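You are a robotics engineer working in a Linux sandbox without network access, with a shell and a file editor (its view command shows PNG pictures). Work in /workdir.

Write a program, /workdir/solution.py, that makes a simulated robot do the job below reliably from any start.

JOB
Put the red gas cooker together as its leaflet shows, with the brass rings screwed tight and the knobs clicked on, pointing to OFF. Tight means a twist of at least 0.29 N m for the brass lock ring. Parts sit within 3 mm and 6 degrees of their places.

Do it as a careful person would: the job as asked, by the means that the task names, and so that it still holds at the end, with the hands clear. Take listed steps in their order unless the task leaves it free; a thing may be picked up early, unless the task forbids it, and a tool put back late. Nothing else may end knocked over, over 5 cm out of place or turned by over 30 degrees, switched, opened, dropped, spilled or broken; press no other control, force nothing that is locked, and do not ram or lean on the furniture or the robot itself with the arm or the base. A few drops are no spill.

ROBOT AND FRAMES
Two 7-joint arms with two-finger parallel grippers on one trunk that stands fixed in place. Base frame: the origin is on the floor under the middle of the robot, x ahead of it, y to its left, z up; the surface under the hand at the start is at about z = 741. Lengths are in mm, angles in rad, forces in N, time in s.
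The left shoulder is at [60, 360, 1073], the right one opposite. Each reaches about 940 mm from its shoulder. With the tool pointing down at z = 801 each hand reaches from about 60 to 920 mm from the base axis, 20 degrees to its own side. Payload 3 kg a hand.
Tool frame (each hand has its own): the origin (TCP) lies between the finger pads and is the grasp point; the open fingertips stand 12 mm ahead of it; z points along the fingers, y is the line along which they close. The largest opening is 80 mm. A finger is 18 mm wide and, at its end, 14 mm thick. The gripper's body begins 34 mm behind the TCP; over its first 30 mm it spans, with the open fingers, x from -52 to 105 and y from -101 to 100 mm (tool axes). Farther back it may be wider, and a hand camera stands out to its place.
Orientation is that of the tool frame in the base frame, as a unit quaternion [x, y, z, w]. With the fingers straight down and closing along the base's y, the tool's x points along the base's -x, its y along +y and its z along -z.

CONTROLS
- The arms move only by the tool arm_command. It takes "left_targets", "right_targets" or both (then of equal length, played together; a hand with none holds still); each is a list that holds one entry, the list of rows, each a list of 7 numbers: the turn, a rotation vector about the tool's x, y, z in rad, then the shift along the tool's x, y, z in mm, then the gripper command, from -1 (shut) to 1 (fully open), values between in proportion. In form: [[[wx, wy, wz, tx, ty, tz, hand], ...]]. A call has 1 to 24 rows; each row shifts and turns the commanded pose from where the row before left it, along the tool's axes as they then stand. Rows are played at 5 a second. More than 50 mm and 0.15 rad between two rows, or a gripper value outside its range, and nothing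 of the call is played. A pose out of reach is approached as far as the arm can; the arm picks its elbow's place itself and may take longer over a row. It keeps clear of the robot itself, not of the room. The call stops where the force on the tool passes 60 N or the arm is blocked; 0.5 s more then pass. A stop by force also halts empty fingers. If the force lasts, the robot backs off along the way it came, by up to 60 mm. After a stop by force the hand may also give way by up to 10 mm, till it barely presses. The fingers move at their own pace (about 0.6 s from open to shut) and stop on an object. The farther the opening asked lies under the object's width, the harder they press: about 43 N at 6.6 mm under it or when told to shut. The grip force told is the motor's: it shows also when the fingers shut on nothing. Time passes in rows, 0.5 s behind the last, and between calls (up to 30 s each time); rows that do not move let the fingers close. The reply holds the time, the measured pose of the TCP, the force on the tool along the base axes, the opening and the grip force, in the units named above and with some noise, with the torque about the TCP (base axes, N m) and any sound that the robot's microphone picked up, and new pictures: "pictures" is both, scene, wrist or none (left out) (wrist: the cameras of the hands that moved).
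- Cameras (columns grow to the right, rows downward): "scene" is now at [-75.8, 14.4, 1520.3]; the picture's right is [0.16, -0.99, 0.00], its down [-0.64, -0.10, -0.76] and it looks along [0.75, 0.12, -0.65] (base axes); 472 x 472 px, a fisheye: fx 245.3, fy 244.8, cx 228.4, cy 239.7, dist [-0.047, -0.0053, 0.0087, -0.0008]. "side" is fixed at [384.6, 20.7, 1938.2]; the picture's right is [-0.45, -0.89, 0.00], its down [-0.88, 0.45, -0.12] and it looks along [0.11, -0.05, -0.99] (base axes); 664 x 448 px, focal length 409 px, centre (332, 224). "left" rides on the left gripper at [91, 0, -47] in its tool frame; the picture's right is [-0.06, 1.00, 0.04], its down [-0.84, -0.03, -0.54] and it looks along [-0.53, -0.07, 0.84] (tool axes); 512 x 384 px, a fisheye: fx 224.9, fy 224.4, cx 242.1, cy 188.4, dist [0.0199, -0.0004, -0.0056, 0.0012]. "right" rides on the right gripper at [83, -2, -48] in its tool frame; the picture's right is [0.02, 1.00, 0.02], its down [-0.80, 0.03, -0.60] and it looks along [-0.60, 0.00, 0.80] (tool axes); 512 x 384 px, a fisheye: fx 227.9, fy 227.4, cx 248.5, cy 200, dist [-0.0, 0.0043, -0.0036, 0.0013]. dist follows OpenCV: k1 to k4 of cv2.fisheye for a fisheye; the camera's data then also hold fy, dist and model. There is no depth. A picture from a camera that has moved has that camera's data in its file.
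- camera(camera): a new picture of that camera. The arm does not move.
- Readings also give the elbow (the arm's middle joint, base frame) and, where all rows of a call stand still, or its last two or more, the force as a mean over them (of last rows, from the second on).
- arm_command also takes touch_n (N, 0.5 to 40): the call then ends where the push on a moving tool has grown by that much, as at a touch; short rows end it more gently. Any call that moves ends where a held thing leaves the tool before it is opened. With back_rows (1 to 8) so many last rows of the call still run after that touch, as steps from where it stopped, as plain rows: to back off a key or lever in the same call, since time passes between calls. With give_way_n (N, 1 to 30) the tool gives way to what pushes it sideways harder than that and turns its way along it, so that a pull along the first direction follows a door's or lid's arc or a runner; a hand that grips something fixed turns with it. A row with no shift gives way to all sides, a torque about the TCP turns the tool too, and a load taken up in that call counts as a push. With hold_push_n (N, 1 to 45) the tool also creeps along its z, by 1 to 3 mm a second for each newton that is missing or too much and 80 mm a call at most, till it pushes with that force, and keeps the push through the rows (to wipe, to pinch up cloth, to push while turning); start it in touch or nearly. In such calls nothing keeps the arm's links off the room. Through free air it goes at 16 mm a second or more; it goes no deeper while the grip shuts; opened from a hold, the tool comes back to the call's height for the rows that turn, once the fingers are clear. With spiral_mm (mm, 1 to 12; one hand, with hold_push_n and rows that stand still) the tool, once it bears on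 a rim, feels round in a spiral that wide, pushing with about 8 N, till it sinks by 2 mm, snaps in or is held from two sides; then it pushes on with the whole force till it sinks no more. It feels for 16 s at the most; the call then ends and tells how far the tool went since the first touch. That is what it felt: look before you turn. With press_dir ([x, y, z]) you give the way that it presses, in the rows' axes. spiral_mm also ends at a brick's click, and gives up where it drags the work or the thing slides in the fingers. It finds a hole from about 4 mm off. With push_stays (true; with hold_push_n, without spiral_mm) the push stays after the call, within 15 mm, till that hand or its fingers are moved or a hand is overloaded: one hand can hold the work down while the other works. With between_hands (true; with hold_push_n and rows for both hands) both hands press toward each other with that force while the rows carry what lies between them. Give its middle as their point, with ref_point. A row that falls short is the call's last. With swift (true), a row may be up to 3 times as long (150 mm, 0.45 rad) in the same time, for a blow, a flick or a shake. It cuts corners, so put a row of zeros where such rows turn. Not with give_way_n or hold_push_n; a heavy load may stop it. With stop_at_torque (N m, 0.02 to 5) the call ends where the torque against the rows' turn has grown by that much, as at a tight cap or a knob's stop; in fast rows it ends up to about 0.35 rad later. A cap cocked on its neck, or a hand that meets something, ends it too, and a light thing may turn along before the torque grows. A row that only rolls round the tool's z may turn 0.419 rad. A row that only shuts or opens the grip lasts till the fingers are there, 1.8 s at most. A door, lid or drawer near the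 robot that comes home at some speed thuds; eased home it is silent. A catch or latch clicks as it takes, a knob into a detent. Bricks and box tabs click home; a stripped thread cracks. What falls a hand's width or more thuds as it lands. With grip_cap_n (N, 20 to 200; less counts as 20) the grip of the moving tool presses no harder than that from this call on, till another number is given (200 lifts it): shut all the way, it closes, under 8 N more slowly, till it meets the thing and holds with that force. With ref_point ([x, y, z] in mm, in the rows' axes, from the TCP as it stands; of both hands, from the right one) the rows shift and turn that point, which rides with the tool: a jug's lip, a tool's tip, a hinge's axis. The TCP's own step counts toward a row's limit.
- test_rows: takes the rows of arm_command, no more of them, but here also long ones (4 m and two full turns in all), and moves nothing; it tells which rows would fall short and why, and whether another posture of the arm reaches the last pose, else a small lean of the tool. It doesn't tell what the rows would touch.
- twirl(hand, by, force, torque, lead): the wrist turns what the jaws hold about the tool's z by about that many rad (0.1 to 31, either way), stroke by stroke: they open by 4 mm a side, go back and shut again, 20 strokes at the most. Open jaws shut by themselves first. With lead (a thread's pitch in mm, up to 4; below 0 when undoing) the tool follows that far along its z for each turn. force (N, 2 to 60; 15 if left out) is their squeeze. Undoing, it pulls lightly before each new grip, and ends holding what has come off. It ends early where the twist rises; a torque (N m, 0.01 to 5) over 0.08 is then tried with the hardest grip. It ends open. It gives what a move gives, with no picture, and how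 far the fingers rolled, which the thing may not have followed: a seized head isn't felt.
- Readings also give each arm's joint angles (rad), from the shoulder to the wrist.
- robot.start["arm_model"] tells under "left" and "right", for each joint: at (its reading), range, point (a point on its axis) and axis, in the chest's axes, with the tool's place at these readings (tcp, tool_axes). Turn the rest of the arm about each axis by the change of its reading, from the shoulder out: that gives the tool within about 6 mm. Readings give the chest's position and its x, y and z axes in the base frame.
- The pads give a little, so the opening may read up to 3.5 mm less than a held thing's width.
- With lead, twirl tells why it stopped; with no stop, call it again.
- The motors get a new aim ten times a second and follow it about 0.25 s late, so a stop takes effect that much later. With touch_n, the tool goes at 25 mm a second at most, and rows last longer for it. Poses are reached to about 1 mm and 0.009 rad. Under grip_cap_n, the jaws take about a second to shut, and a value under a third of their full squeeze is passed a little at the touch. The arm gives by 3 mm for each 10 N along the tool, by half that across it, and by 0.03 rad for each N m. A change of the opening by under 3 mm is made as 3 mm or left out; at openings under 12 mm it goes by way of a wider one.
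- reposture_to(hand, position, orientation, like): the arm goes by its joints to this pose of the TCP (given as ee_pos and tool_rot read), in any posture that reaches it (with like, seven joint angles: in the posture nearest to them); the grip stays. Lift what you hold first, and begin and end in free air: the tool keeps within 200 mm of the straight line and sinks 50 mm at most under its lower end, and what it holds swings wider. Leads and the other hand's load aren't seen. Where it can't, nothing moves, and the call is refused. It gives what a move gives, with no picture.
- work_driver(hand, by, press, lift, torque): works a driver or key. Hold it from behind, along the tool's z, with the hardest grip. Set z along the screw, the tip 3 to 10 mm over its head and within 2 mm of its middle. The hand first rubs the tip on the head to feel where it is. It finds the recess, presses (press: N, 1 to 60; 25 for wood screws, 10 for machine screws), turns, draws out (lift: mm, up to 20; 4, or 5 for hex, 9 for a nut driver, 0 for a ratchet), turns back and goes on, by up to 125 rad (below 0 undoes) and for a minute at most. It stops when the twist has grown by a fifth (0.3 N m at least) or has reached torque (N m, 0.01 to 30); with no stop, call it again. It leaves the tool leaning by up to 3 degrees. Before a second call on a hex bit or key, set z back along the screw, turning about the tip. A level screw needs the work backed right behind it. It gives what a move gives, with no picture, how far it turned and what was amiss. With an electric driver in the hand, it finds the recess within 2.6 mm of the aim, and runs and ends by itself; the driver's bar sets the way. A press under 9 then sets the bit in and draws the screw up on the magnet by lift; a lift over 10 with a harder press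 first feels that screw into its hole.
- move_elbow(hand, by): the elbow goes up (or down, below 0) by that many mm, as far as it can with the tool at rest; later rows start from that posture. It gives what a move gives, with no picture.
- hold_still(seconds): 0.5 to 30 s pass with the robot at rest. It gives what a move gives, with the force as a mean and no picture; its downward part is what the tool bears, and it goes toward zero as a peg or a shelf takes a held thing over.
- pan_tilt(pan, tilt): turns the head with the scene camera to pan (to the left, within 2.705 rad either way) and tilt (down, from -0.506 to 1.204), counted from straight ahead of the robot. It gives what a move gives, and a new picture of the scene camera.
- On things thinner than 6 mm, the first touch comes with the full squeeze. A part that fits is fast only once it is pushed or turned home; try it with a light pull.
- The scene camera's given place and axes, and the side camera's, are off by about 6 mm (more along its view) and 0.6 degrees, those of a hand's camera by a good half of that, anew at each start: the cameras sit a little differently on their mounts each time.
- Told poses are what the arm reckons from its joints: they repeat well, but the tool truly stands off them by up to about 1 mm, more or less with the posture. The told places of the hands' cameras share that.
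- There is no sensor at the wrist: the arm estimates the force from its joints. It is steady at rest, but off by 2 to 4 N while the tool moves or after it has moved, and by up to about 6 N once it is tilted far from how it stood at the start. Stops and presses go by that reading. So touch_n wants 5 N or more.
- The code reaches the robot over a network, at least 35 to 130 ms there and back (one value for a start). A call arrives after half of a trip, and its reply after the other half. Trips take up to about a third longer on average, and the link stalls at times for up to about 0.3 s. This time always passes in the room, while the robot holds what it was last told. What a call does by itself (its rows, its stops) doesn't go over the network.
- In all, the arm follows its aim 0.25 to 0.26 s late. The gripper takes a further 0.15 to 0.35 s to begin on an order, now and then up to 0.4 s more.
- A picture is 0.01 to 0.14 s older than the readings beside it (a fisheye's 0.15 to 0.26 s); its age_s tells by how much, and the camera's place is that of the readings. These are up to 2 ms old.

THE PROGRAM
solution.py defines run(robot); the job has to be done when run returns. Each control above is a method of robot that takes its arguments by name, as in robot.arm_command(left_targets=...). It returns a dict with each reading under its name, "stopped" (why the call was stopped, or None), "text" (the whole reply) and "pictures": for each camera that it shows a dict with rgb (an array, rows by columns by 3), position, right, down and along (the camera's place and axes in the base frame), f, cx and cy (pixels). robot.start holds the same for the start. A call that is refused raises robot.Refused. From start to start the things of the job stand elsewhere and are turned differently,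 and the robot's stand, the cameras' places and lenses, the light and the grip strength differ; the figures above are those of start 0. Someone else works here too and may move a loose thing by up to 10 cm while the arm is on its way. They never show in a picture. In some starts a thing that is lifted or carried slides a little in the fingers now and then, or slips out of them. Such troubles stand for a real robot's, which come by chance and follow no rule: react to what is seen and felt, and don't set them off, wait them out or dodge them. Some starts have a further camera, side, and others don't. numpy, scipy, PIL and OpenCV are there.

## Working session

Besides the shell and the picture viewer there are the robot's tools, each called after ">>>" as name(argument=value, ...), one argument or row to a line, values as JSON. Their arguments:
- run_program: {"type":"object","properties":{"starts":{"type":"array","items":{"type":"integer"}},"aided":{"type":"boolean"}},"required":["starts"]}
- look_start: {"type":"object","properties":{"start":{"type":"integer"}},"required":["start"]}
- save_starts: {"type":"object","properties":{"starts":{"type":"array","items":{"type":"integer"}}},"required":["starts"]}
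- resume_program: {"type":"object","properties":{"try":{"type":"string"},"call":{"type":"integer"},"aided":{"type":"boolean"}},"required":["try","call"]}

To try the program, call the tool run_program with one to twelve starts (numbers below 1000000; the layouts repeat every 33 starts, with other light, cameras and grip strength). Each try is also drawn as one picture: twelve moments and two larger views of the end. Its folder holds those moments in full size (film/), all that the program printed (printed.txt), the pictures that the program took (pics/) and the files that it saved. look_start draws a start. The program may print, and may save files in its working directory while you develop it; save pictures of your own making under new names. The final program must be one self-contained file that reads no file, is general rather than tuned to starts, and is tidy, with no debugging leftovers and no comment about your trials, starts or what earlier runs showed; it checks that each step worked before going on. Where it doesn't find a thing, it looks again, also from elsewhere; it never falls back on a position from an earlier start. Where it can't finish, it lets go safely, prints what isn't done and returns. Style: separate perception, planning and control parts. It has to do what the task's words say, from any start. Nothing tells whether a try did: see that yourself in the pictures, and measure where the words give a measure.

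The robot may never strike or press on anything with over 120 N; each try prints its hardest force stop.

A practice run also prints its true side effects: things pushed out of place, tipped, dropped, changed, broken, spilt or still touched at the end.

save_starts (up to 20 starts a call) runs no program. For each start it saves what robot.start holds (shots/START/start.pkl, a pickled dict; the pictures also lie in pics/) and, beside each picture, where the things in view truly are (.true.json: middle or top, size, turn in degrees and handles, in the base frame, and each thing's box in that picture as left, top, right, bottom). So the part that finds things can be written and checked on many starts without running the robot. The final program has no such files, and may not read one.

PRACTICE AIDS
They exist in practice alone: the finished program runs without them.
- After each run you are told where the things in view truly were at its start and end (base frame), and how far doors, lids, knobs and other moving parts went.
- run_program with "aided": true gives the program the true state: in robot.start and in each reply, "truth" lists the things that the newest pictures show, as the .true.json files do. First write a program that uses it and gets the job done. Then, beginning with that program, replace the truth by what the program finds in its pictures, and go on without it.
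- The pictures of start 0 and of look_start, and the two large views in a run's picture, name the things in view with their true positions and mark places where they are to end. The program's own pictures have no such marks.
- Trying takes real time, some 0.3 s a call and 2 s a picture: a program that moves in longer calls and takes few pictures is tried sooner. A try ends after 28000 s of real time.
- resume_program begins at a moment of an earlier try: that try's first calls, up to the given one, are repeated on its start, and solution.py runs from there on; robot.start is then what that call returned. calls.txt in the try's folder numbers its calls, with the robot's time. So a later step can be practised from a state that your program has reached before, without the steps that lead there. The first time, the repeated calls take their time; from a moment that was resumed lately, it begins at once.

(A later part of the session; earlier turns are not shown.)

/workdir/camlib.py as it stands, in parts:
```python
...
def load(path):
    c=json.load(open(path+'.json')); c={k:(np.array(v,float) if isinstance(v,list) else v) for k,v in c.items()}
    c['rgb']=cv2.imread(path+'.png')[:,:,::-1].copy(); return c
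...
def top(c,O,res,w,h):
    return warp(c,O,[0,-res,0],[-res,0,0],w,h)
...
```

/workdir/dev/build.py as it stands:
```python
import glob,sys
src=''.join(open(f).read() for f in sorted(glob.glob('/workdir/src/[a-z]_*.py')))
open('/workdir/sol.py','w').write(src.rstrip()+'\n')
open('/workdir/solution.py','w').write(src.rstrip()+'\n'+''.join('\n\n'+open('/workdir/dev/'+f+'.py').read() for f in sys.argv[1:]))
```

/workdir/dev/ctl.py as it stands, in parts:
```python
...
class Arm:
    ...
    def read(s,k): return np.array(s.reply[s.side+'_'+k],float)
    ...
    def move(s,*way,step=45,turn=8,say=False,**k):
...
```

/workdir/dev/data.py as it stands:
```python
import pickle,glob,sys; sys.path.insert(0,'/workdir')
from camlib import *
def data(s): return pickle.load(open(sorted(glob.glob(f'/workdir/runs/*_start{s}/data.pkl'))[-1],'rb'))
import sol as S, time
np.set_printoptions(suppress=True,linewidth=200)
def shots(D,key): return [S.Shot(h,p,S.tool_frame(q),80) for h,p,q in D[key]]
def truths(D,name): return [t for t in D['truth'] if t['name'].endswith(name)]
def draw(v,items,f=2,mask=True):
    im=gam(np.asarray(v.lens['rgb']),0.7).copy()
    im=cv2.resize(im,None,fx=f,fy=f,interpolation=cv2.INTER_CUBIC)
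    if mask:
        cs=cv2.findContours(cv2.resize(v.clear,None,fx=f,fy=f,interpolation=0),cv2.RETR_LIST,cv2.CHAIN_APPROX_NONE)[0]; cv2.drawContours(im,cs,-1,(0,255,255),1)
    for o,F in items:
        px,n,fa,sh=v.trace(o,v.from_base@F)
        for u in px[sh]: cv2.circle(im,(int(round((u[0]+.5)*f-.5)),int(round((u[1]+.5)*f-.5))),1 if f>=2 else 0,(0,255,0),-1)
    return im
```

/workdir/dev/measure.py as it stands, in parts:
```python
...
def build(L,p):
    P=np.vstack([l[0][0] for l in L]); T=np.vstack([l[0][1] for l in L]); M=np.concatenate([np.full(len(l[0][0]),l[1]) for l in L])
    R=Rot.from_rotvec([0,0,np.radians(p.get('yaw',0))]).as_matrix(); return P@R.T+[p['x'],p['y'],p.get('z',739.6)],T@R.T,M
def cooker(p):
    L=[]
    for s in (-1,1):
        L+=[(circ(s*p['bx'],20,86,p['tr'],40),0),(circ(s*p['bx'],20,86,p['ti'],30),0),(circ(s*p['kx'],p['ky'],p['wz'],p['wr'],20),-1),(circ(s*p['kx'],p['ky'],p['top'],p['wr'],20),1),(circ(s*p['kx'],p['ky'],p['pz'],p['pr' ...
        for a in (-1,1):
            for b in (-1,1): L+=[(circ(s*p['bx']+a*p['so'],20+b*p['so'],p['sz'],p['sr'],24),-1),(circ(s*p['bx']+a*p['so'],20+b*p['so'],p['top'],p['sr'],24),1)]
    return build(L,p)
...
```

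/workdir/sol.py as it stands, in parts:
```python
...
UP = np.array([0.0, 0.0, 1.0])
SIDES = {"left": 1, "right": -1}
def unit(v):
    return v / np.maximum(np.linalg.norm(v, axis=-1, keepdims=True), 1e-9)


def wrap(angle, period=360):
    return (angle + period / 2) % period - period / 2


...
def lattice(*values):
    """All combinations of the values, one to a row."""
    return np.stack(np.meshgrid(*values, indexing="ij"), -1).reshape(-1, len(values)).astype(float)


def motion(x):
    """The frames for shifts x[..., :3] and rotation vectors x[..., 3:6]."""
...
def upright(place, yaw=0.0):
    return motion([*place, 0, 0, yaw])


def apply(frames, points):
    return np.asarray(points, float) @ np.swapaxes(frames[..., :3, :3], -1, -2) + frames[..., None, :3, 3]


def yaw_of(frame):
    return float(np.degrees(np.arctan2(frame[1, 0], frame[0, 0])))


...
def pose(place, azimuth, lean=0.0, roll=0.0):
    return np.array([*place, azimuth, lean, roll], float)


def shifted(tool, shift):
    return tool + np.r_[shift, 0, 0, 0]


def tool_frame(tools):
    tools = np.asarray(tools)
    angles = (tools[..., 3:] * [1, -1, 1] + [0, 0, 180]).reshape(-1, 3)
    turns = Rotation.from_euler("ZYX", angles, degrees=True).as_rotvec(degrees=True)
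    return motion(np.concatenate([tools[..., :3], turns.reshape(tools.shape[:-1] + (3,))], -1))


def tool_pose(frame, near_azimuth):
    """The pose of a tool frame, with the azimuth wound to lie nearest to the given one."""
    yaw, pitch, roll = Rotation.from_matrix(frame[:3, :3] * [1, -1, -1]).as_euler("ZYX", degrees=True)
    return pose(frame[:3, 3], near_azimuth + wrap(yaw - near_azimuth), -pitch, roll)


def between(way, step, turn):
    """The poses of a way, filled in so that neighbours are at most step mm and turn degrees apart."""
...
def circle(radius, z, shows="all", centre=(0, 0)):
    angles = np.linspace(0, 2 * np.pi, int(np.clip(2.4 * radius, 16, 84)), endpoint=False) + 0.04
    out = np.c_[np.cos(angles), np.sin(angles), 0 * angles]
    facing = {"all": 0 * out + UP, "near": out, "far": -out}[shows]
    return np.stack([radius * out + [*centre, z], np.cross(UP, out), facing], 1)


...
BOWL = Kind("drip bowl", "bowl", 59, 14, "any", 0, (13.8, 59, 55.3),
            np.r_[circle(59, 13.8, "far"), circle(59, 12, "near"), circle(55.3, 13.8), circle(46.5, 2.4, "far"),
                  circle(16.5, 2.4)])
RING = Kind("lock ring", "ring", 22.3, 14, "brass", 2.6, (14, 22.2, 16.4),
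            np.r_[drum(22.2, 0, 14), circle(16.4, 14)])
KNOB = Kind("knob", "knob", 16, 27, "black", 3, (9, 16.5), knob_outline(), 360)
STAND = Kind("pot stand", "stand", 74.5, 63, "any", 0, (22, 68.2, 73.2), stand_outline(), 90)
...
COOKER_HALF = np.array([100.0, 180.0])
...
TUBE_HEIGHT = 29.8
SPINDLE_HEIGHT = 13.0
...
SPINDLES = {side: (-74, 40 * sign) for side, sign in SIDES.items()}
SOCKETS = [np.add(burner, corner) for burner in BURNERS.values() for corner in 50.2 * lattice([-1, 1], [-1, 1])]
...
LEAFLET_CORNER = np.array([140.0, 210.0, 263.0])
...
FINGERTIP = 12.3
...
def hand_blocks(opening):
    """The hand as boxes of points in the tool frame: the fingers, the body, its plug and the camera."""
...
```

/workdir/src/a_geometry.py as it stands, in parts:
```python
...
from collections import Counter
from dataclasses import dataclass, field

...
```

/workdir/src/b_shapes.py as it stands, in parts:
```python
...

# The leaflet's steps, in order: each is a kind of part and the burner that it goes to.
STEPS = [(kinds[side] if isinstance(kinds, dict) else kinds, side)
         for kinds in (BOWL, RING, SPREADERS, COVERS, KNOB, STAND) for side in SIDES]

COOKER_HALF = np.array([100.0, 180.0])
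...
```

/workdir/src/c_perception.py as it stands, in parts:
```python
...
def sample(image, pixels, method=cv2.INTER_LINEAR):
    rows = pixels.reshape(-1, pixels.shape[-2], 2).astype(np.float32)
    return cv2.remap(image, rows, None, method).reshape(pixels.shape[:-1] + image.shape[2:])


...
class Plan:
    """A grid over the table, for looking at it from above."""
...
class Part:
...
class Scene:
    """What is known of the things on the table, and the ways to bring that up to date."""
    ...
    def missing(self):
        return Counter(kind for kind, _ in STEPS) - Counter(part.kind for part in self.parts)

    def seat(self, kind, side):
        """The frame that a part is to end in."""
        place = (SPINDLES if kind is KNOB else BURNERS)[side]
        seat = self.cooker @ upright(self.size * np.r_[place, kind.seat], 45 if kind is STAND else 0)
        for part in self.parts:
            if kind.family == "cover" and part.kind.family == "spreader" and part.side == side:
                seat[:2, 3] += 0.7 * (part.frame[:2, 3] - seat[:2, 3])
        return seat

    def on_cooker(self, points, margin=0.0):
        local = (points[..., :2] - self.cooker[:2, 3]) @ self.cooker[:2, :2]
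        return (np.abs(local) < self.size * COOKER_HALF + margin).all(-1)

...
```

```bash
cd /workdir && ls shots | head -50 | tr '\n' ' '; ls shots/3 shots/3/pics; cat > dev/layouts.py <<'E'
import json,glob,numpy as np
def layout(s):
    T=[]
    for f in sorted(glob.glob(f'/workdir/shots/{s}/**/*.true.json',recursive=True)):
        j=json.load(open(f)); j=j if isinstance(j,list) else j['things']
        for t in j:
            if 'centre' in t and not any(u['name']==t['name'] and u['centre']==t['centre'] for u in T): T.append(t)
    return T
if __name__=='__main__':
    for s in range(33):
        T=layout(s)
        print(s,len(T),[(t['name'][:4],t['centre'],t['size'][0],t['yaw']) for t in T if 'leaflet' in t['name']],[t['centre'][:2] for t in T if 'pot stand' in t['name']])
E
python dev/layouts.py
```

```text
0 1 10 11 12 13 14 15 16 17 18 19 2 20 21 22 23 24 25 26 27 28 29 3 30 31 32 4 5 6 7 8 9 shots/3:
pics
start.pkl

shots/3/pics:
000_left.json
000_left.png
000_left.true.json
000_right.json
000_right.png
000_right.true.json
000_scene.json
000_scene.png
000_scene.true.json
000_side.json
000_side.png
000_side.true.json
0 16 [] [[805.0, 246.0], [832.0, -362.0]]
1 14 [] [[781.0, 113.0], [902.0, -546.0]]
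2 16 [] [[805.0, 328.0], [873.0, -315.0]]
3 16 [] [[837.0, 426.0], [886.0, -212.0]]
4 16 [] [[770.0, 277.0], [740.0, -395.0]]
5 16 [] [[922.0, 136.0], [821.0, -523.0]]
6 16 [] [[829.0, 349.0], [800.0, -299.0]]
7 13 [] [[878.0, 90.0], [946.0, -527.0]]
8 15 [] [[905.0, 264.0], [788.0, -337.0]]
9 16 [] [[729.0, 471.0], [759.0, -173.0]]
10 16 [] [[874.0, 381.0], [924.0, -249.0]]
11 15 [] [[704.0, 389.0], [762.0, -231.0]]
12 16 [] [[881.0, 284.0], [768.0, -378.0]]
13 14 [] [[867.0, 269.0], [830.0, -358.0]]
14 16 [] [[795.0, 307.0], [754.0, -318.0]]
15 13 [] [[830.0, 382.0], [829.0, -267.0]]
16 16 [] [[840.0, 278.0], [781.0, -381.0]]
17 16 [] [[885.0, 185.0], [723.0, -474.0]]
18 16 [] [[846.0, 224.0], [798.0, -393.0]]
19 16 [] [[933.0, 426.0], [860.0, -210.0]]
20 16 [] [[844.0, 338.0], [751.0, -254.0]]
21 16 [] [[897.0, 304.0], [844.0, -338.0]]
22 16 [] [[846.0, 367.0], [764.0, -254.0]]
23 16 [] [[842.0, 257.0], [834.0, -372.0]]
24 16 [] [[807.0, 228.0], [932.0, -437.0]]
25 16 [] [[779.0, 133.0], [921.0, -474.0]]
26 15 [] [[706.0, 376.0], [807.0, -244.0]]
27 16 [('gas ', [962.0, -186.0, 869.0], 439.0, -95.0)] [[783.0, 149.0], [788.0, -502.0]]
28 16 [] [[879.0, 245.0], [785.0, -380.0]]
29 16 [] [[768.0, 249.0], [786.0, -409.0]]
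30 14 [] [[812.0, 320.0], [819.0, -298.0]]
31 13 [] [[869.0, 351.0], [857.0, -292.0]]
32 15 [] [[843.0, 156.0], [880.0, -513.0]]
```

```bash
cd /workdir/dev && python - <<'E'
from data import *
from layouts import layout
for s in range(33,45):
    D=data(s); c=truths(D,'gas cooker')[0]; T=np.linalg.inv(S.upright(c['centre'],c['yaw']+90))
    print(s,[(t['name'][:12],S.apply(T,[t['centre']])[0,:2].round().tolist(),t['size'].tolist()) for t in D['truth'] if t['size'][2]>50 and 'gas cooker' not in t['name']])
names=[k.name for k,_ in S.STEPS]
print([sum(any(t['name'].endswith(n) for n in names) for t in layout(s)) for s in range(33)])
E
```

```text
Traceback (most recent call last):
  File "<stdin>", line 5, in <module>
AttributeError: 'list' object has no attribute 'tolist'
```

```bash
cd /workdir/dev && python - <<'E'
from data import *
from layouts import layout
for s in range(33,45):
    D=data(s); c=truths(D,'gas cooker')[0]; T=np.linalg.inv(S.upright(c['centre'],c['yaw']+90))
    print(s,[(t['name'][:12],S.apply(T,[t['centre']])[0,:2].round().astype(int).tolist(),int(t['size'][2])) for t in D['truth'] if t['size'][2]>50 and 'gas cooker' not in t['name']])
names=[k.name for k,_ in S.STEPS]
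print([sum(any(t['name'].endswith(n) for n in names) for t in layout(s)) for s in range(33)])
E
```

```text
33 [('round pot st', [12, 302], 59), ('round pot st', [144, -292], 59)]
34 [('round pot st', [26, 269], 60), ('round pot st', [170, -385], 60), ('spice mill', [36, 662], 161)]
35 [('round pot st', [26, 342], 63), ('round pot st', [94, -301], 63)]
36 [('round pot st', [116, 311], 60), ('round pot st', [76, -328], 60)]
37 [('round pot st', [-60, 338], 61), ('round pot st', [39, -328], 61)]
38 [('round pot st', [134, 352], 67), ('round pot st', [102, -314], 67), ('spice mill', [-16, 704], 154)]
39 [('round pot st', [130, 306], 67), ('round pot st', [11, -331], 67)]
40 [('round pot st', [21, 303], 63), ('round pot st', [154, -304], 63)]
41 [('round pot st', [140, 284], 64), ('round pot st', [12, -315], 64)]
42 [('round pot st', [-3, 321], 60), ('round pot st', [-52, -322], 60)]
43 [('round pot st', [81, 341], 61), ('round pot st', [120, -290], 61)]
44 [('round pot st', [-9, 329], 60), ('round pot st', [-6, -294], 60)]
[12, 12, 12, 12, 12, 12, 12, 12, 12, 12, 12, 12, 12, 12, 12, 12, 12, 12, 12, 12, 12, 12, 12, 12, 12, 12, 12, 12, 12, 12, 12, 12, 12]
```

```bash
cd /workdir && cat > src/d_planning.py <<'E'
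# ======================================================================================================
# Planning
# ======================================================================================================

SHOULDER = np.array([60.0, 360.0, 1073.0])
UPPER_ARM, FOREARM, HAND_LENGTH, WRIST_OFFSET = 326.0, 393.0, 207.0, 88.0


def shoulder(side):
    return SHOULDER * [1, SIDES[side], 1]


def bearing(side, points):
    """The azimuth of points as seen from a shoulder."""
    way = np.asarray(points)[..., :2] - shoulder(side)[:2]
    return np.degrees(np.arctan2(way[..., 1], way[..., 0]))


def wound(side, tools):
    """The poses with their azimuths wound into the range of that arm's wrist."""
    tools = np.array(tools, float)
    middle = bearing(side, tools) + 135 * SIDES[side]
    tools[..., 3] = middle + wrap(tools[..., 3] - middle)
    return tools


def ramp(value, easy, limit):
    return np.maximum((value - easy) / (limit - easy), 0)


def strain(side, tools):
    """How awkward poses are for an arm: 0 is easy, and from 1 on they are out of its range."""
    along = tool_frame(tools)[..., :3, 2]
    flange = tools[..., :3] - HAND_LENGTH * along
    outward = unit((flange - shoulder(side)) * [1, 1, 0])
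    forward = (outward * along).sum(-1)
    wrist = flange - shoulder(side) - WRIST_OFFSET * unit(outward - forward[..., None] * along)
    reach = np.linalg.norm(wrist, axis=-1)
    at_wrist = np.arccos(np.clip((reach ** 2 + FOREARM ** 2 - UPPER_ARM ** 2) / (2 * reach * FOREARM), -1, 1))
    bend = 78 - np.degrees(at_wrist - np.arcsin(wrist[..., 2] / reach) + np.arctan2(forward, -along[..., 2]))
    twist = SIDES[side] * (tools[..., 3] - bearing(side, flange))
    sideways = np.abs(np.cross(outward, along)[..., 2])
    return np.max([ramp(reach, 660, 714), ramp(reach, 340, 260), ramp(bend, 10, -26), ramp(twist, 5, -18),
                   ramp(twist, 260, 288), ramp(sideways, 0.15, 0.65)], 0)


@dataclass
class Grip:
    tool: np.ndarray                              # the tool's pose in the part's frame
    width: float                                  # of what is between the pads
    opening: float
    force: float
    cost: float
    fits: bool = True                             # whether the camera sees enough in it to fit the part

    def poses(self, side, frame, yaws):
        """The tool's poses for a part that stands at the frame's place with these yaws."""
        frames = motion([[*frame[:3, 3], 0, 0, yaw] for yaw in yaws])
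        angles = self.tool[3:] + np.outer(yaws, [1, 0, 0])
        return wound(side, np.c_[apply(frames, [self.tool[:3]])[:, 0], angles])


SOFT_GRIP, FULL_GRIP = 28, 200
# The wall of a bowl slopes, so the hand rolls while it takes it up: the fingertips' radius and height, and the roll.
BOWL_PINCH = [(52.8, 6.6, 14), (52.8, 9, 26), (52.8, 27, 36)]
BOWL_LEVEL = (50.5, 6.6, 37.5)


def bowl_pose(size, way, radius, height, roll):
    tool = pose([-size * radius, 0, size * height], -90 * way, 0, roll * way)
    return shifted(tool, -FINGERTIP * tool_frame(tool)[:3, 2])


def grips(kind, size):
    """The ways to hold a kind of part."""
    def over(height, lean):
        return height + FINGERTIP * np.cos(np.radians(lean)) + 9 * abs(np.sin(np.radians(lean)))

    if kind is BOWL:
        return [Grip(bowl_pose(size, way, *BOWL_LEVEL), 2.5, 17, FULL_GRIP, 0) for way in (-1, 1)]
    if kind is KNOB:
        return [Grip(pose([0, 0, over(14.6 * size + 2, lean)], azimuth, lean), 11.5 * size, 30, FULL_GRIP, lean / 100)
                for azimuth in (0, 180) for lean in (0, 12, 22, 32)]
    if kind is STAND:
        return [Grip(pose([-43 * size, 0, over(54.5 * size - 6, lean)], 180 * (lean < 0), lean), 6 * size, 30,
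                     FULL_GRIP, abs(lean - 22) / 150, lean >= 0) for lean in (-25, 0, 12, 22, 32)]
    width = 2 * size * kind.radius
    low = 2 if kind.family == "cover" else 3
    return [Grip(pose([0, 0, over(low, lean)], 0, lean), width, min(width + 16, 80), FULL_GRIP, abs(lean - 22) / 100)
            for lean in (0, 12, 22, 30, 36)]


def part_points(kind, size):
    return size * np.concatenate([circle(kind.radius, z)[::3, 0] for z in (0, kind.height)])


class Obstacles:
    """The things that the hand has to keep clear of, as simple shapes."""

    def __init__(self, scene, ignored=()):
        self.scene = scene
        posts = [(*socket, 0, 8, 6) for socket in SOCKETS] + [(*spindle, 0, 6, SPINDLE_HEIGHT) for spindle in SPINDLES.values()]
        posts = scene.size * np.array(posts)
        self.feet = list(apply(scene.cooker, posts[:, :3]))
        self.sizes = [(-50, radius, height) for radius, height in posts[:, 3:]]
        for part in scene.parts:
            if part not in ignored:
                self.feet.append(part.frame[:3, 3])
                self.sizes.append(scene.size * np.array([53 if part.kind is BOWL else -50, part.kind.radius, part.kind.height]))
        self.clutter = Plan.STEP * cv2.distanceTransform((~scene.clutter).astype(np.uint8), cv2.DIST_L2, 3)

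    def to_things(self, points):
        """The distance of each point from the nearest part, post or the leaflet."""
        frame, size = self.scene.leaflet
        x, y, z = np.moveaxis(apply(np.linalg.inv(frame), points), -1, 0)
        depth, half, height = size * LEAFLET_CORNER
        gaps = np.max([(z * depth - x * height) / np.hypot(depth, height), np.abs(y) - half, z - height], 0) - 14
        for foot, (inner, outer, height) in zip(self.feet, self.sizes):
            radius = np.hypot(points[..., 0] - foot[0], points[..., 1] - foot[1])
            gaps = np.minimum(gaps, np.maximum(np.maximum(radius - outer, inner - radius), points[..., 2] - foot[2] - height))
        return gaps

    def to_cooker(self, points):
        local = apply(np.linalg.inv(self.scene.cooker), points)
        return np.maximum((np.abs(local[..., :2]) - self.scene.size * COOKER_HALF).max(-1), local[..., 2])

    def to_clutter(self, points):
        cells = (points[..., :2] - Plan.POINTS[0, 0]) / Plan.STEP
        return np.maximum(sample(self.clutter, cells[..., ::-1]), points[..., 2] - self.scene.table - 45)

    def crowding(self, tools, opening):
        """How near the hand comes to things at these poses: 0 is well clear, and from 1 on it may touch."""
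        blocks = hand_blocks(opening)
        pads, rest = (apply(tool_frame(tools), np.concatenate(points)) for points in (blocks[:2], blocks[2:]))
        points = np.concatenate([pads, rest], -2)
        beside_cooker = np.where(self.scene.on_cooker(tools), np.inf, self.to_cooker(pads).min(-1))
        gap = np.min([self.to_things(points).min(-1), self.to_cooker(rest).min(-1), beside_cooker,
                      rest[..., 2].min(-1) - self.scene.table + 4], 0)
        return np.maximum(ramp(gap, 14, 2.5), ramp(self.to_clutter(points).min(-1), 14, -3))


@dataclass
class Transfer:
    """A way to take a part from where it lies to a goal."""
    side: str
    grip: Grip
    pick: np.ndarray
    place: np.ndarray
    cost: float


def bowl_pinch(size, grip, pick):
    """The poses by which a bowl is taken up, from the pose that would hold it level where it lies."""
    bowl = tool_frame(pick) @ np.linalg.inv(tool_frame(grip.tool))
    steps = [bowl_pose(size, np.sign(grip.tool[5]), *step) for step in BOWL_PINCH]
    return np.array([tool_pose(bowl @ tool_frame(step), pick[3]) for step in steps])


def burden(*measures):
    """A cost from measures that are 0 when all is well and 1 at their limits."""
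    return np.where(np.max(measures, 0) < 1, np.sum(np.square(measures), 0), np.inf)


class Planner:
    def __init__(self, scene):
        self.scene = scene

    def obstacles(self, part):
        """The obstacles for work on a part: neither it nor what it is stacked on counts."""
        stacked = [other for other in self.scene.parts if other.state == "fitted" and other.kind.radius < 40
                   and other.kind is not KNOB and part.kind is not KNOB]
        return Obstacles(self.scene, [part] + stacked)

    def holds(self, part, side, grip, frame, obstacles, lifting, any_yaw=False):
        """The best few poses, each with its cost, for holding a part that stands at this frame."""
        period = 10 if any_yaw else part.kind.period or 10
        tools = grip.poses(side, frame, yaw_of(frame) + np.arange(0, 360, period))
        strains = np.maximum(strain(side, tools), strain(side, shifted(tools, 110 * UP)))
        tools, strains = tools[strains < 1], strains[strains < 1]
        if not len(tools):
            return []
        if part.kind is BOWL and (lifting or any_yaw):
            pinches = np.array([bowl_pinch(self.scene.size, grip, tool) for tool in tools])
            crowding = np.max([obstacles.crowding(pinches[:, i], opening)
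                               for i, opening in enumerate((grip.opening, 3, 3))], 0)
        elif part.kind is BOWL:
            crowding = obstacles.crowding(shifted(tools, 3 * UP), 8)
        else:
            crowding = obstacles.crowding(tools, grip.opening if lifting else grip.width + 10)
        costs = burden(strains, crowding)
        return [(tools[i], costs[i]) for i in np.argsort(costs)[:5:2] if np.isfinite(costs[i])]

    def transfers(self, part, goal, fitting=True):
        """The ways to move a part to a goal, best first."""
        obstacles, found = self.obstacles(part), []
        for side, grip in itertools.product(SIDES, grips(part.kind, self.scene.size)):
            places = self.holds(part, side, grip, goal, obstacles, False, not fitting) if grip.fits or not fitting else []
            picks = self.holds(part, side, grip, part.frame, obstacles, True) if places else []
            for (pick, pick_cost), (place, place_cost) in itertools.product(picks, places):
                cost = grip.cost + pick_cost + place_cost + abs(pick[3] - place[3]) / 1500
                found.append(Transfer(side, grip, pick, place, cost))
        return sorted(found, key=lambda transfer: transfer.cost)

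    def free_spots(self, part):
        """Places on the bare table between the arms where a part can be set down, roomiest first."""
        scene, obstacles = self.scene, self.obstacles(part)
        spots = lattice(np.arange(400, 681, 20), np.arange(-260, 261, 20), [scene.table])
        room = np.min([obstacles.to_things(spots), obstacles.to_cooker(spots), obstacles.to_clutter(spots)], 0)
        room -= scene.size * part.kind.radius
        worth = np.where(room > 8, np.minimum(room, 45) - 0.08 * np.linalg.norm(spots[:, :2] - [520, 0], axis=1), -np.inf)
        while np.isfinite(worth.max()):
            spot = spots[worth.argmax()]
            yield spot
            worth[np.linalg.norm(spots - spot, axis=1) < 70] = -np.inf

    def relays(self, part, seat):
        """The ways to move a part to a free place from which it can go to its seat, best first."""
        found = []
        for spot in itertools.islice(self.free_spots(part), 4):
            for turn in (0, -40, 40) if part.kind.period else (0,):
                goal = upright(spot, yaw_of(seat) + turn)
                start, part.frame = part.frame, goal
                onward = self.transfers(part, seat)
                part.frame = start
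                for transfer in self.transfers(part, goal, fitting=False)[:3] if onward else []:
                    transfer.cost += onward[0].cost
                    found.append(transfer)
        return sorted(found, key=lambda transfer: transfer.cost)

    def strokes(self, ring):
        """The ways to turn a ring on its tube, best first: a hand, its grip, its first pose and the sweep."""
        obstacles, found = self.obstacles(ring), []
        for side, grip in itertools.product(SIDES, grips(RING, self.scene.size)):
            tools = grip.poses(side, self.scene.seat(RING, ring.side), np.arange(0, 360, 5))
            tools = tools[np.argsort(-tools[:, 3])]
            costs = burden(strain(side, tools), 0.9 * obstacles.crowding(tools, grip.width + 10))
            for first, count in itertools.product(range(len(tools)), (6, 9, 12, 15, 18, 24, 30)):
                if first + count < len(tools):
                    cost = costs[first:first + count + 1].max() + 18 / count
                    found.append((cost, side, grip, tools[first], 5 * count))
        return [entry[1:] for entry in sorted(found, key=lambda entry: entry[0]) if np.isfinite(entry[0])]

    def way_over(self, start, goal, hanging):
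        """A way from one pose to another that passes over everything, with a load hanging that far down."""
        scene = self.scene
        way = [start, goal]
        for i, end in ((1, start), (-1, goal)):
            behind = (end[:2] - scene.cooker[:2, 3]) @ scene.cooker[:2, 0] - 20
            if behind > 10 and np.linalg.norm(goal[:2] - start[:2]) > 100:
                way.insert(i, shifted(end, -behind * scene.cooker[:3, 0]))
        track = between(way, 30, 360)[:, :2]
        tops = [scene.table + 45] + [scene.cooker[2, 3] + scene.size * TUBE_HEIGHT] * int(scene.on_cooker(track, 170).any())
        tops += [part.frame[2, 3] + scene.size * part.kind.height for part in scene.parts if part.state != "held"
                 and np.linalg.norm(track - part.frame[:2, 3], axis=1).min() < 170 + part.kind.radius]
        hand = np.concatenate(hand_blocks(80))
        dip = max(hanging, *(tool[2] - apply(tool_frame(tool), hand)[:, 2].min() for tool in (start, goal)))
        height = max(tops) + dip + 30
        return [shifted(tool, max(height - tool[2], 0) * UP) for tool in way] + [goal]


def within_reach(side, tool):
    """The pose, drawn toward the shoulder as far as the arm needs."""
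    for _ in range(60):
        if strain(side, tool) < 0.6 or np.linalg.norm(tool[:2] - shoulder(side)[:2]) < 600:
            break
        tool = shifted(tool, 10 * unit((shoulder(side) - tool[:3]) * [1, 1, 0]))
    return tool


def rest_pose(side):
    return pose([430, 480 * SIDES[side], 1060], 180 * SIDES[side])


def survey_poses(side):
    """Poses from which a hand's camera sees its half of the table."""
    sign = SIDES[side]
    return [pose([x, y * sign, 1030], azimuth * sign)
            for x, y, azimuth in ((470, 400, 180), (470, 100, 180), (720, 120, 170), (760, 380, 180))]


def calibration_poses(side, cooker):
    """Poses from which a hand's camera sees the cooker's top from three sides."""
    sign = SIDES[side]
    spot = apply(cooker, [[-15, 30 * sign, 0]])[0]
    back = unit((shoulder(side) - spot) * [1, 1, 0])
    return [within_reach(side, pose(spot + height * UP + retreat * back, bearing(side, spot) + turn * sign, lean))
            for turn, lean, height, retreat in ((180, 0, 150, 0), (90, 0, 150, 0), (15, 30, 135, 70))]


def feeling_pose(cooker):
    """A hand, and its pose with the fingertips on a bare spot of the cooker's top."""
    poses = {side: pose(apply(cooker, [[-70, 120 * sign, FINGERTIP]])[0], 150 * sign) for side, sign in SIDES.items()}
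    return min(poses.items(), key=lambda entry: np.linalg.norm(entry[1][:3] - shoulder(entry[0])))


E
cat > dev/t_plan.py <<'E'
from data import *
from layouts import layout
def scene_of(s):
    T=layout(s); t=[t for t in T if t['name']=='gas cooker'][0]; k=t['size'][0]/380
    F=S.upright(t['centre'],t['yaw']+90)@S.upright([0,10*k,13.2*k]); sc=S.Scene(F,k,{})
    sc.leaflet=(F@S.upright([125*k,0,-56*k]),k)
    for kind in dict.fromkeys(kk for kk,_ in S.STEPS):
        for t in T:
            if t['name'].endswith(kind.name): sc.parts.append(S.Part(kind,S.upright([*t['centre'][:2],sc.table],t['yaw']+(90 if kind is S.KNOB else 45))))
    return sc
if __name__=='__main__':
  for s in map(int,sys.argv[1:]):
    sc=scene_of(s); P=S.Planner(sc); out=[]; t0=time.time()
    for kind,side in S.STEPS:
        seat=sc.seat(kind,side); loose=[p for p in sc.parts if p.kind is kind and p.state=='loose']
        p=max(loose,key=lambda p:p.frame[1,3]*S.SIDES[side]); T=P.transfers(p,seat); tag=''
        if not T: T=P.relays(p,seat); tag='RELAY'
        t=T[0] if T else None
        out.append(f"{kind.family[:2]}{tag}:"+(f"{t.side[0]}{t.grip.tool[4]:.0f}/{t.pick[3]:.0f}>{t.place[3]:.0f}/{t.cost:.1f}" if t else 'NONE'))
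        p.frame,p.state,p.side=seat,'fitted',side
        if kind is S.RING:
            st=P.strokes(p); out.append(f"[{st[0][0][0]}{st[0][1].tool[4]:.0f},{st[0][3]}]" if st else '[NONE]')
    print(s,' '.join(out),round(time.time()-t0))
E
python dev/build.py; cd dev; python t_plan.py $(seq 0 11)
```

```text
0 boRELAY:NONE boRELAY:NONE riRELAY:NONE [NONE] riRELAY:NONE [NONE] spRELAY:NONE spRELAY:NONE coRELAY:NONE coRELAY:NONE knRELAY:NONE knRELAY:NONE stRELAY:NONE stRELAY:NONE 2
1 boRELAY:NONE boRELAY:NONE riRELAY:NONE [NONE] riRELAY:NONE [NONE] spRELAY:NONE spRELAY:NONE coRELAY:NONE coRELAY:NONE knRELAY:NONE knRELAY:NONE stRELAY:NONE stRELAY:NONE 2
2 boRELAY:NONE boRELAY:NONE riRELAY:NONE [NONE] riRELAY:NONE [NONE] spRELAY:NONE spRELAY:NONE coRELAY:NONE coRELAY:NONE knRELAY:NONE knRELAY:NONE stRELAY:NONE stRELAY:NONE 1
3 boRELAY:NONE boRELAY:NONE riRELAY:NONE [NONE] riRELAY:NONE [NONE] spRELAY:NONE spRELAY:NONE coRELAY:NONE coRELAY:NONE knRELAY:NONE knRELAY:NONE stRELAY:NONE stRELAY:NONE 1
4 boRELAY:NONE boRELAY:NONE riRELAY:NONE [NONE] riRELAY:NONE [NONE] spRELAY:NONE spRELAY:NONE coRELAY:NONE coRELAY:NONE knRELAY:NONE knRELAY:NONE stRELAY:NONE stRELAY:NONE 1
5 boRELAY:NONE boRELAY:NONE riRELAY:NONE [NONE] riRELAY:NONE [NONE] spRELAY:NONE spRELAY:NONE coRELAY:NONE coRELAY:NONE knRELAY:NONE knRELAY:NONE stRELAY:NONE stRELAY:NONE 2
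6 boRELAY:NONE boRELAY:NONE riRELAY:NONE [NONE] riRELAY:NONE [NONE] spRELAY:NONE spRELAY:NONE coRELAY:NONE coRELAY:NONE knRELAY:NONE knRELAY:NONE stRELAY:NONE stRELAY:NONE 2
7 boRELAY:NONE boRELAY:NONE riRELAY:NONE [NONE] riRELAY:NONE [NONE] spRELAY:NONE spRELAY:NONE coRELAY:NONE coRELAY:NONE knRELAY:NONE knRELAY:NONE stRELAY:NONE stRELAY:NONE 1
8 boRELAY:NONE boRELAY:NONE riRELAY:NONE [NONE] riRELAY:NONE [NONE] spRELAY:NONE spRELAY:NONE coRELAY:NONE coRELAY:NONE knRELAY:NONE knRELAY:NONE stRELAY:NONE stRELAY:NONE 1
9 boRELAY:NONE boRELAY:NONE riRELAY:NONE [NONE] riRELAY:NONE [NONE] spRELAY:NONE spRELAY:NONE coRELAY:NONE coRELAY:NONE knRELAY:NONE knRELAY:NONE stRELAY:NONE stRELAY:NONE 2
10 boRELAY:NONE boRELAY:NONE riRELAY:NONE [NONE] riRELAY:NONE [NONE] spRELAY:NONE spRELAY:NONE coRELAY:NONE coRELAY:NONE knRELAY:NONE knRELAY:NONE stRELAY:NONE stRELAY:NONE 1
11 boRELAY:NONE boRELAY:NONE riRELAY:NONE [NONE] riRELAY:NONE [NONE] spRELAY:NONE spRELAY:NONE coRELAY:NONE coRELAY:NONE knRELAY:NONE knRELAY:NONE stRELAY:NONE stRELAY:NONE 2/workdir/sol.py:777: RuntimeWarning: overflow encountered in multiply
  self.clutter = Plan.STEP * cv2.distanceTransform((~scene.clutter).astype(np.uint8), cv2.DIST_L2, 3)
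```

```bash
cd /workdir && sed -i 's/cv2.DIST_L2, 3)$/cv2.DIST_L2, 3).clip(0, 200)/' src/d_planning.py && python dev/build.py; cd dev; (python t_plan.py $(seq 0 16) > /tmp/a.txt & python t_plan.py $(seq 17 32) > /tmp/b.txt; wait); cat /tmp/a.txt /tmp/b.txt | python -c "
import sys,re
for l in sys.stdin:
    w=l.split(); print(w[0],' '.join(x for x in w[1:-1] if 'RELAY' in x or '[' in x or float(x.split('/')[-1])>0.9),w[-1])
"; head -3 /tmp/a.txt
```

```text
0 [l0,150] [r0,150] kn:l12/53>-10/1.4 st:r0/-238>-235/1.0 3
1 bo:r0/-241>-102/1.0 [r0,150] [r0,150] 2
2 [l0,150] [r0,150] kn:l0/173>0/1.1 st:r12/19>-45/1.1 3
3 [l0,150] [l30,75] stRELAY:r-25/-153>13/1.1 5
4 [l22,75] [r0,150] 2
5 [r0,150] [r0,150] stRELAY:l-25/128>169/1.4 5
6 [l0,150] [r0,150] st:l0/236>53/1.8 3
7 [r30,60] [r0,150] stRELAY:l32/26>119/1.2 stRELAY:r-25/-167>-1/1.4 6
8 [l0,150] [r0,150] 3
9 [l0,150] ri:l12/-7>-13/1.1 [l0,150] st:l22/-50>52/1.0 2
10 [l0,150] [r30,60] stRELAY:r-25/-148>6/1.3 4
11 [l0,150] [r0,150] 3
12 [l30,75] [r0,150] 2
13 [l0,150] [r0,150] 3
14 [l0,150] [r0,150] 3
15 [l0,150] [r22,75] sp:l22/20>4/1.2 3
16 [l0,150] [r0,150] 3
17 bo:r0/-147>-166/1.1 [r0,150] [r0,150] st:l32/28>39/1.2 2
18 bo:r0/-192>-96/1.0 [l36,45] [r30,75] kn:r0/-144>-186/1.3 stRELAY:l22/23>-11/1.0 4
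19 bo:l0/141>105/1.0 [l0,150] [l36,75] stRELAY:l-25/164>170/0.7 stRELAY:NONE 4
20 [l0,150] [r0,150] kn:l0/109>179/1.3 3
21 [l22,75] [r0,150] knRELAY:NONE 6
22 [l0,150] [r30,60] st:r0/-163>39/1.0 2
23 [l0,150] [r0,150] kn:l12/-20>5/1.0 2
24 [r36,60] [r22,75] 2
25 [r30,60] [r0,150] kn:r0/-26>-186/1.2 stRELAY:NONE stRELAY:r-25/-146>9/1.1 4
26 [l0,150] [l0,150] co:l22/-22>-11/1.1 kn:l0/67>-1/1.0 knRELAY:NONE 7
27 [r0,150] [r0,150] spRELAY:NONE st:l22/54>39/1.0 5
28 [l30,75] [r0,150] 2
29 [l36,60] [r22,75] stRELAY:NONE 2
30 [l0,150] [r0,150] 3
31 [l0,150] [r0,150] 3
32 [r22,75] [r0,150] stRELAY:l12/28>89/0.6 4
0 bo:l0/247>90/0.6 bo:r0/-238>-100/0.7 ri:l22/131>0/0.4 [l0,150] ri:r22/-104>-0/0.4 [r0,150] sp:l22/-33>-10/0.2 sp:r22/0>10/0.2 co:l22/102>0/0.1 co:r22/-158>-0/0.1 kn:l12/53>-10/1.4 kn:l0/-3>170/0.6 st:l12/37>35/0.1 st:r0/-238>-235/1.0 3
1 bo:r0/-81>-92/0.9 bo:r0/-241>-102/1.0 ri:r22/4>8/0.3 [r0,150] ri:r12/-140>-122/0.3 [r0,150] sp:l22/-24>-22/0.2 sp:r22/-21>-2/0.3 co:l22/-34>-22/0.1 co:r22/-134>-2/0.1 kn:r22/-113>-2/0.7 kn:r22/-96>-2/0.9 st:r22/25>-47/0.3 st:r22/-57>-47/0.8 2
2 bo:r0/-66>-80/0.7 bo:r0/-248>-90/0.5 ri:l30/-8>-10/0.3 [l0,150] ri:r22/-138>0/0.2 [r0,150] sp:l22/-18>0/0.2 sp:r12/-11>-10/0.1 co:l22/8>0/0.0 co:r22/-113>0/0.1 kn:l0/173>0/1.1 kn:r0/-175>0/0.5 st:l12/48>45/0.1 st:r12/19>-45/1.1 3
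```

```bash
cd /workdir/dev && cat > t_why.py <<'E'
from t_plan import *
for a in sys.argv[1:]:
    s,n=map(int,a.split(':')); sc=scene_of(s); P=S.Planner(sc)
    for i,(kind,side) in enumerate(S.STEPS):
        seat=sc.seat(kind,side); p=max([p for p in sc.parts if p.kind is kind and p.state=='loose'],key=lambda p:p.frame[1,3]*S.SIDES[side])
        if i==n: break
        p.frame,p.state,p.side=seat,'fitted',side
    O=P.obstacles(p); print('==',s,kind.name,side,p.frame[:2,3].round(),round(S.yaw_of(p.frame)),seat[:2,3].round(),round(S.yaw_of(seat)),'cooker gap',O.to_cooker(p.frame[None,:3,3]).round(),O.to_things(p.frame[None,:3,3]).round(),len(list(P.free_spots(p))))
    for nm,fr in (('pick',p.frame),('place',seat)):
        R=[]
        for h in S.SIDES:
            for g in S.grips(kind,sc.size):
                T=g.poses(h,fr,S.yaw_of(fr)+np.arange(0,360,kind.period or 10))
                R+=[(max(a,b),h[0],int(t[3]),int(t[4]),round(a,2),round(b,2)) for t,a,b in zip(T,S.strain(h,T).tolist(),O.crowding(T,g.opening).tolist())]
        print(nm,[r[1:] for r in sorted(R)[:4]])
E
python t_why.py 19:11 25:10 29:10 21:8 21:9 26:9 27:4 27:5
```

```text
== 19 pot stand right [ 860. -210.] -50 [834.  46.] 50 cooker gap [171.] [128.] 30
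pick [('r', -140, -25, 0.18, 0.0), ('r', -50, 22, 0.42, 0.0), ('r', -229, -25, 0.49, 0.0), ('r', -50, 12, 0.62, 0.0)]
place [('l', 140, -25, 0.0, 0.0), ('r', -130, -25, 0.34, 0.0), ('l', -40, 0, 1.03, 0.0), ('l', 50, 32, 1.04, 0.0)]
== 25 pot stand left [779. 133.] -50 [840. -56.] 39 cooker gap [97.] [131.] 29
pick [('l', 40, 0, 0.0, 0.0), ('l', 40, 12, 0.07, 0.0), ('l', 130, -25, 0.23, 0.0), ('r', -139, -25, 0.26, 0.0)]
place [('r', -141, -25, 0.0, 0.0), ('l', 129, -25, 0.52, 0.0), ('r', 39, 0, 1.03, 0.0), ('r', -50, 32, 1.06, 0.0)]
== 29 pot stand left [768. 249.] -24 [835.  11.] 47 cooker gap [147.] [134.] 27
pick [('l', 66, 0, 0.0, 0.0), ('l', 246, 0, 0.0, 0.0), ('l', 246, 12, 0.09, 0.0), ('l', 66, 12, 0.11, 0.0)]
place [('l', 136, -25, 0.02, 0.0), ('r', -133, -25, 0.06, 0.0), ('l', -43, 0, 1.11, 0.0), ('l', -43, 12, 1.13, 0.0)]
== 21 knob left [597. 104.] -162 [714.  22.] -1 cooker gap [91.] [136.] 29
pick [('l', 197, 0, 0.0, 0.0), ('l', 197, 12, 0.0, 0.0), ('r', -162, 0, 0.0, 0.0), ('r', 17, 12, 0.0, 0.0)]
place [('l', -1, 22, 0.07, 0.43), ('r', -1, 22, 0.13, 0.43), ('l', -1, 0, 0.0, 0.44), ('l', 179, 0, 0.0, 0.44)]
== 21 knob right [641. -85.] -108 [712. -64.] -1 cooker gap [43.] [68.] 30
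pick [('l', 72, 12, 0.1, 1.16), ('l', 72, 0, 0.0, 1.23), ('l', 252, 0, 1.05, 1.23), ('r', -108, 0, 0.0, 1.23)]
place [('l', -1, 22, 0.13, 0.43), ('r', -1, 22, 0.06, 0.43), ('r', -181, 0, 0.0, 0.44), ('r', -1, 0, 0.0, 0.44)]
== 26 knob right [564.  28.] 96 [648.  54.] -1 cooker gap [57.] [82.] 26
pick [('l', 96, 12, 0.01, 1.15), ('r', -83, 12, 0.04, 1.29), ('r', -264, 12, 1.36, 1.15), ('l', 96, 22, 0.23, 1.44)]
place [('l', -1, 0, 0.0, 0.42), ('l', 179, 0, 0.0, 0.42), ('r', -181, 0, 0.0, 0.42), ('r', -1, 0, 0.0, 0.42)]
== 27 large flame spreader left [669.  85.] 124 [755. -81.] -6 cooker gap [64.] [55.] 20
pick [('l', -16, 36, 0.83, 1.15), ('r', -16, 36, 0.72, 1.15), ('l', -16, 30, 0.58, 1.18), ('r', -16, 30, 0.56, 1.18)]
place [('l', -26, 22, 0.18, 0.37), ('l', -26, 30, 0.0, 0.37), ('l', -26, 36, 0.09, 0.37), ('l', -16, 22, 0.23, 0.37)]
== 27 small flame spreader right [ 530. -276.] 93 [ 736. -263.] -6 cooker gap [81.] [125.] 22
pick [('l', -36, 22, 0.0, 0.0), ('r', -207, 0, 0.0, 0.0), ('r', -197, 0, 0.0, 0.0), ('r', -197, 12, 0.0, 0.0)]
place [('r', -15, 30, 0.25, 0.33), ('r', -5, 30, 0.34, 0.33), ('r', -25, 30, 0.34, 0.33), ('r', -125, 30, 0.35, 0.33)]
```

```bash
cd /workdir && python - <<'E'
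s=open('src/d_planning.py').read()
def rep(a,b):
    global s
    assert s.count(a)==1,a
    s=s.replace(a,b)
rep("""    fits: bool = True                             # whether the camera sees enough in it to fit the part
""","")
rep("""        return [Grip(pose([0, 0, over(14.6 * size + 2, lean)], azimuth, lean), 11.5 * size, 30, FULL_GRIP, lean / 100)
                for azimuth in (0, 180) for lean in (0, 12, 22, 32)]
    if kind is STAND:
        return [Grip(pose([-43 * size, 0, over(54.5 * size - 6, lean)], 180 * (lean < 0), lean), 6 * size, 30,
                     FULL_GRIP, abs(lean - 22) / 150, lean >= 0) for lean in (-25, 0, 12, 22, 32)]
    width = 2 * size * kind.radius
    low = 2 if kind.family == "cover" else 3
    return [Grip(pose([0, 0, over(low, lean)], 0, lean), width, min(width + 16, 80), FULL_GRIP, abs(lean - 22) / 100)
            for lean in (0, 12, 22, 30, 36)]
""","""        return [Grip(pose([0, 0, over(14.6 * size + 2, lean)], azimuth, lean), 11.5 * size, 28, lean / 100)
                for azimuth in (0, 180) for lean in (0, 12, 22, 32)]
    if kind is STAND:
        return [Grip(pose([-43 * size, 0, over(54.5 * size - 6, lean)], azimuth, lean), 6 * size, 26,
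                     abs(lean - 22) / 150 + azimuth / 600)
                for azimuth, leans in ((0, (0, 12, 22, 32)), (180, (0, -12, -25))) for lean in leans]
    width = 2 * size * kind.radius
    heights = {"ring": [3], "spreader": [3, 10], "cover": [2]}[kind.family]
    return [Grip(pose([0, 0, over(height, lean)], 0, lean), width, min(width + 15, 80), (abs(lean - 22) + 3 * height) / 100)
            for height in heights for lean in (0, 12, 22, 30, 38)]
""")
rep("2.5, 17, FULL_GRIP, 0)","2.5, 17, 0)")
rep("    force: float\n","")
rep("SOFT_GRIP, FULL_GRIP = 28, 200\n","")
rep('''def part_points(kind, size):
    return size * np.concatenate([circle(kind.radius, z)[::3, 0] for z in (0, kind.height)])


''','''def hull(kind):
    """A part as upright tubes: the foot of each, its inner and outer radius, and its height."""
    if kind is STAND:
        legs = [(*foot, 0, -50, 9, kind.height) for foot in 67 * np.r_[np.eye(2), -np.eye(2)]]
        return legs + [(0, 0, 0, -50, kind.radius, 24), (0, 0, 0, -50, 58, kind.height)]
    return [(0, 0, 0, 53 if kind is BOWL else -50, kind.radius, kind.height)]


''')
a=s.index("        posts = [(*socket"); b=s.index("        self.clutter = Plan.STEP")
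s=s[:a]+'''        posts = [(*socket, 0, -50, 8, 6) for socket in SOCKETS]
        posts += [(*spindle, 0, -50, 6, SPINDLE_HEIGHT) for spindle in SPINDLES.values()]
        things = [(scene.cooker, posts)] + [(part.frame, hull(part.kind)) for part in scene.parts if part not in ignored]
        self.tubes = [(apply(frame, [tube[:3]])[0], *tube[3:])
                      for frame, tubes in things for tube in scene.size * np.array(tubes)]
'''+s[b:]
rep("for foot, (inner, outer, height) in zip(self.feet, self.sizes):","for foot, inner, outer, height in self.tubes:")
rep(" if grip.fits or not fitting else []\n","\n")
rep("""                start, part.frame = part.frame, goal
                onward = self.transfers(part, seat)
                part.frame = start
""","""                with supposing(part, goal):
                    onward = self.transfers(part, seat)
""")
rep('''class Planner:
''','''@contextmanager
def supposing(part, frame):
    """Lets a part stand elsewhere for a while, to plan what comes after."""
    true_frame, part.frame = part.frame, frame
    yield
    part.frame = true_frame


class Planner:
''')
rep('''    def free_spots(self, part):''','''    def first_move(self, places):
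        """The part to begin with and the side that it goes to, so that a step's open places are filled most easily."""
        def cost(part, side):
            return min([transfer.cost for transfer in self.transfers(part, self.scene.seat(part.kind, side))] + [5])

        moves = [(part, side) for kind, side in places for part in self.scene.loose(kind)]
        totals = []
        for part, side in moves if len(moves) > 1 else []:
            totals.append(cost(part, side))
            with supposing(part, self.scene.seat(part.kind, side)):
                totals[-1] += 1.01 * sum(cost(*move) for move in moves if move[0] is not part and move[1] != side)
        return moves[np.argmin(totals) if totals else 0]

    def free_spots(self, part):''')
open('src/d_planning.py','w').write(s)
s=open('src/a_geometry.py').read()
rep("from dataclasses","from contextlib import contextmanager\nfrom dataclasses")
open('src/a_geometry.py','w').write(s)
s=open('src/b_shapes.py').read()
rep("""# The leaflet's steps, in order: each is a kind of part and the burner that it goes to.
STEPS = [(kinds[side] if isinstance(kinds, dict) else kinds, side)
         for kinds in (BOWL, RING, SPREADERS, COVERS, KNOB, STAND) for side in SIDES]
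""","""# The leaflet's steps, in order. Each fills two places; a place is a kind of part and the side that it goes to.
STEPS = [[(kinds[side] if isinstance(kinds, dict) else kinds, side) for side in SIDES]
         for kinds in (BOWL, RING, SPREADERS, COVERS, KNOB, STAND)]
PLACES = [place for step in STEPS for place in step]
""")
open('src/b_shapes.py','w').write(s)
s=open('src/c_perception.py').read()
rep("for kind, _ in STEPS)","for kind, _ in PLACES)")
rep('''    def seat(self, kind, side):''','''    def loose(self, kind):
        return [part for part in self.parts if part.kind is kind and part.state == "loose"]

    def seat(self, kind, side):''')
open('src/c_perception.py','w').write(s)
s=open('dev/t_plan.py').read()
s=s.replace("in S.STEPS):","in S.PLACES):")
a=s.index("    for kind,side in S.STEPS:"); b=s.index("        if not T: T=P.relays")
s=s[:a]+"""    for step in [x for st in S.STEPS for x in (st,st)]:
        p,side=P.first_move([(k,h) for k,h in step if not any(q.kind is k and q.side==h for q in sc.parts)]); kind=p.kind
        seat=sc.seat(kind,side); T=P.transfers(p,seat); tag=''
"""+s[b:]
open('dev/t_plan.py','w').write(s)
E
cat > dev/plan_all.sh <<'E'
cd /workdir; python dev/build.py; cd dev; (python t_plan.py $(seq 0 16) > /tmp/a.txt & python t_plan.py $(seq 17 32) > /tmp/b.txt; wait); cat /tmp/a.txt /tmp/b.txt | python -c "
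import sys,re
for l in sys.stdin:
    w=l.split(); o=' '.join(x for x in w[1:-1] if 'RELAY' in x or ('[' in x and ',150' not in x) or '[' not in x and float(x.split('/')[-1])>1.1)
    if o: print(w[0],o,w[-1])
"
E
bash dev/plan_all.sh
```

```text
0 kn:l12/53>-10/1.4 12
3 [l30,75] 10
4 [l22,75] 11
5 st:l-25/128>129/1.6 10
7 [r30,60] stRELAY:l32/26>119/0.5 st:r-25/-167>-141/1.5 11
9 ri:l12/-7>-13/1.2 11
10 [r30,60] 9
12 [l30,75] 10
15 [r22,75] 11
18 [l38,45] [r30,75] kn:r0/-180>-6/1.4 6
19 [l38,75] 8
20 kn:l0/109>179/1.3 11
21 [l22,75] knRELAY:NONE 13
22 [r30,60] 9
24 [r38,60] [r22,75] 7
25 [r30,60] st:r-25/-146>-141/1.2 8
26 co:l22/-22>-11/1.2 knRELAY:NONE 18
27 sp:l30/-26>-26/1.5 11
28 [l30,75] 10
29 [l38,60] [r22,75] 8
32 [r22,75] 9
```

```bash
cd /workdir && python - <<'E'
s=open('src/d_planning.py').read()
def rep(a,b):
    global s
    assert s.count(a)==1,a
    s=s.replace(a,b)
rep("""        return [Grip(pose([0, 0, over(14.6 * size + 2, lean)], azimuth, lean), 11.5 * size, 28, lean / 100)
                for azimuth in (0, 180) for lean in (0, 12, 22, 32)]
""","""        by_ridge = [Grip(pose([0, 0, over(14.6 * size + 2, lean)], azimuth, lean), 11.5 * size, 28, lean / 100)
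                    for azimuth in (0, 180) for lean in (0, 12, 22, 32)]
        return by_ridge + [Grip(pose([0, 0, over(4, 22)], azimuth, 22), 32 * size, 48, 0.9)
                           for azimuth in (-135, -90, -45, 45, 90, 135)]
""")
rep("""        stacked = [other for other in self.scene.parts if other.state == "fitted" and other.kind.radius < 40
                   and other.kind is not KNOB and part.kind is not KNOB]
""","""        stacked = [other for other in self.scene.parts if other.state == "fitted" and part.kind is not KNOB
                   and other.kind.family in ("ring", "spreader", "cover")]
""")
open('src/d_planning.py','w').write(s)
E
bash dev/plan_all.sh | sed 's/\[[^]]*\]//g' | awk 'NF>2'; grep -h "torque grew\|snap" runs/01*/printed.txt | cut -c1-420 | tail -4
```

```text
0 kn:l12/53>-10/1.4 13
5 st:l-25/128>129/1.6 10
7  stRELAY:l32/26>119/0.5 st:r-25/-167>-141/1.5 11
9 ri:l12/-7>-13/1.2 12
18   kn:r0/-180>-6/1.4 7
20 kn:l0/109>179/1.3 12
21  kn:l22/-18>89/3.2 10
25  st:r-25/-146>-141/1.2 9
26 co:l22/-22>-11/1.2 knRELAY:r22/6>-101/1.4 23
27 sp:l30/-26>-26/1.5 12
turn 0.5 [797.6, -94.7, 815.2] -179.4 [-1.3, -2.0, 0.2] [0.28, -0.14, 0.11] 43.2 52.7 stops so far: 1, the hardest at 60 N|stopped in row 2 (right hand): the torque grew by the amount asked; the commanded pose is now the measured one
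turn 0.7 [797.7, -94.7, 815.2] -179.3 [-1.7, -1.9, 1.1] [-0.14, -0.06, 0.04] 43.2 54.0 stops so far: 1, the hardest at 60 N|stopped in row 3 (right hand): the torque grew by the amount asked; the commanded pose is now the measured one
turn 0.9 [797.8, -94.7, 815.2] -179.3 [-0.7, -0.9, 1.1] [0.29, -0.19, 0.23] 43.2 53.7 stops so far: 1, the hardest at 60 N|stopped in row 3 (right hand): the torque grew by the amount asked; the commanded pose is now the measured one
right push to [704.6, -43.5, 817.8, -0.9, 0.2, 0.0] err [0.4, 0.3, 9.6, 0.0, 0.0, 0.0] F [-2.7 -3.6 16.1] [0.03 0.   0.02] w 10.9 q  346.1 heard: snap|stops so far: 1, the hardest at 60 N
```

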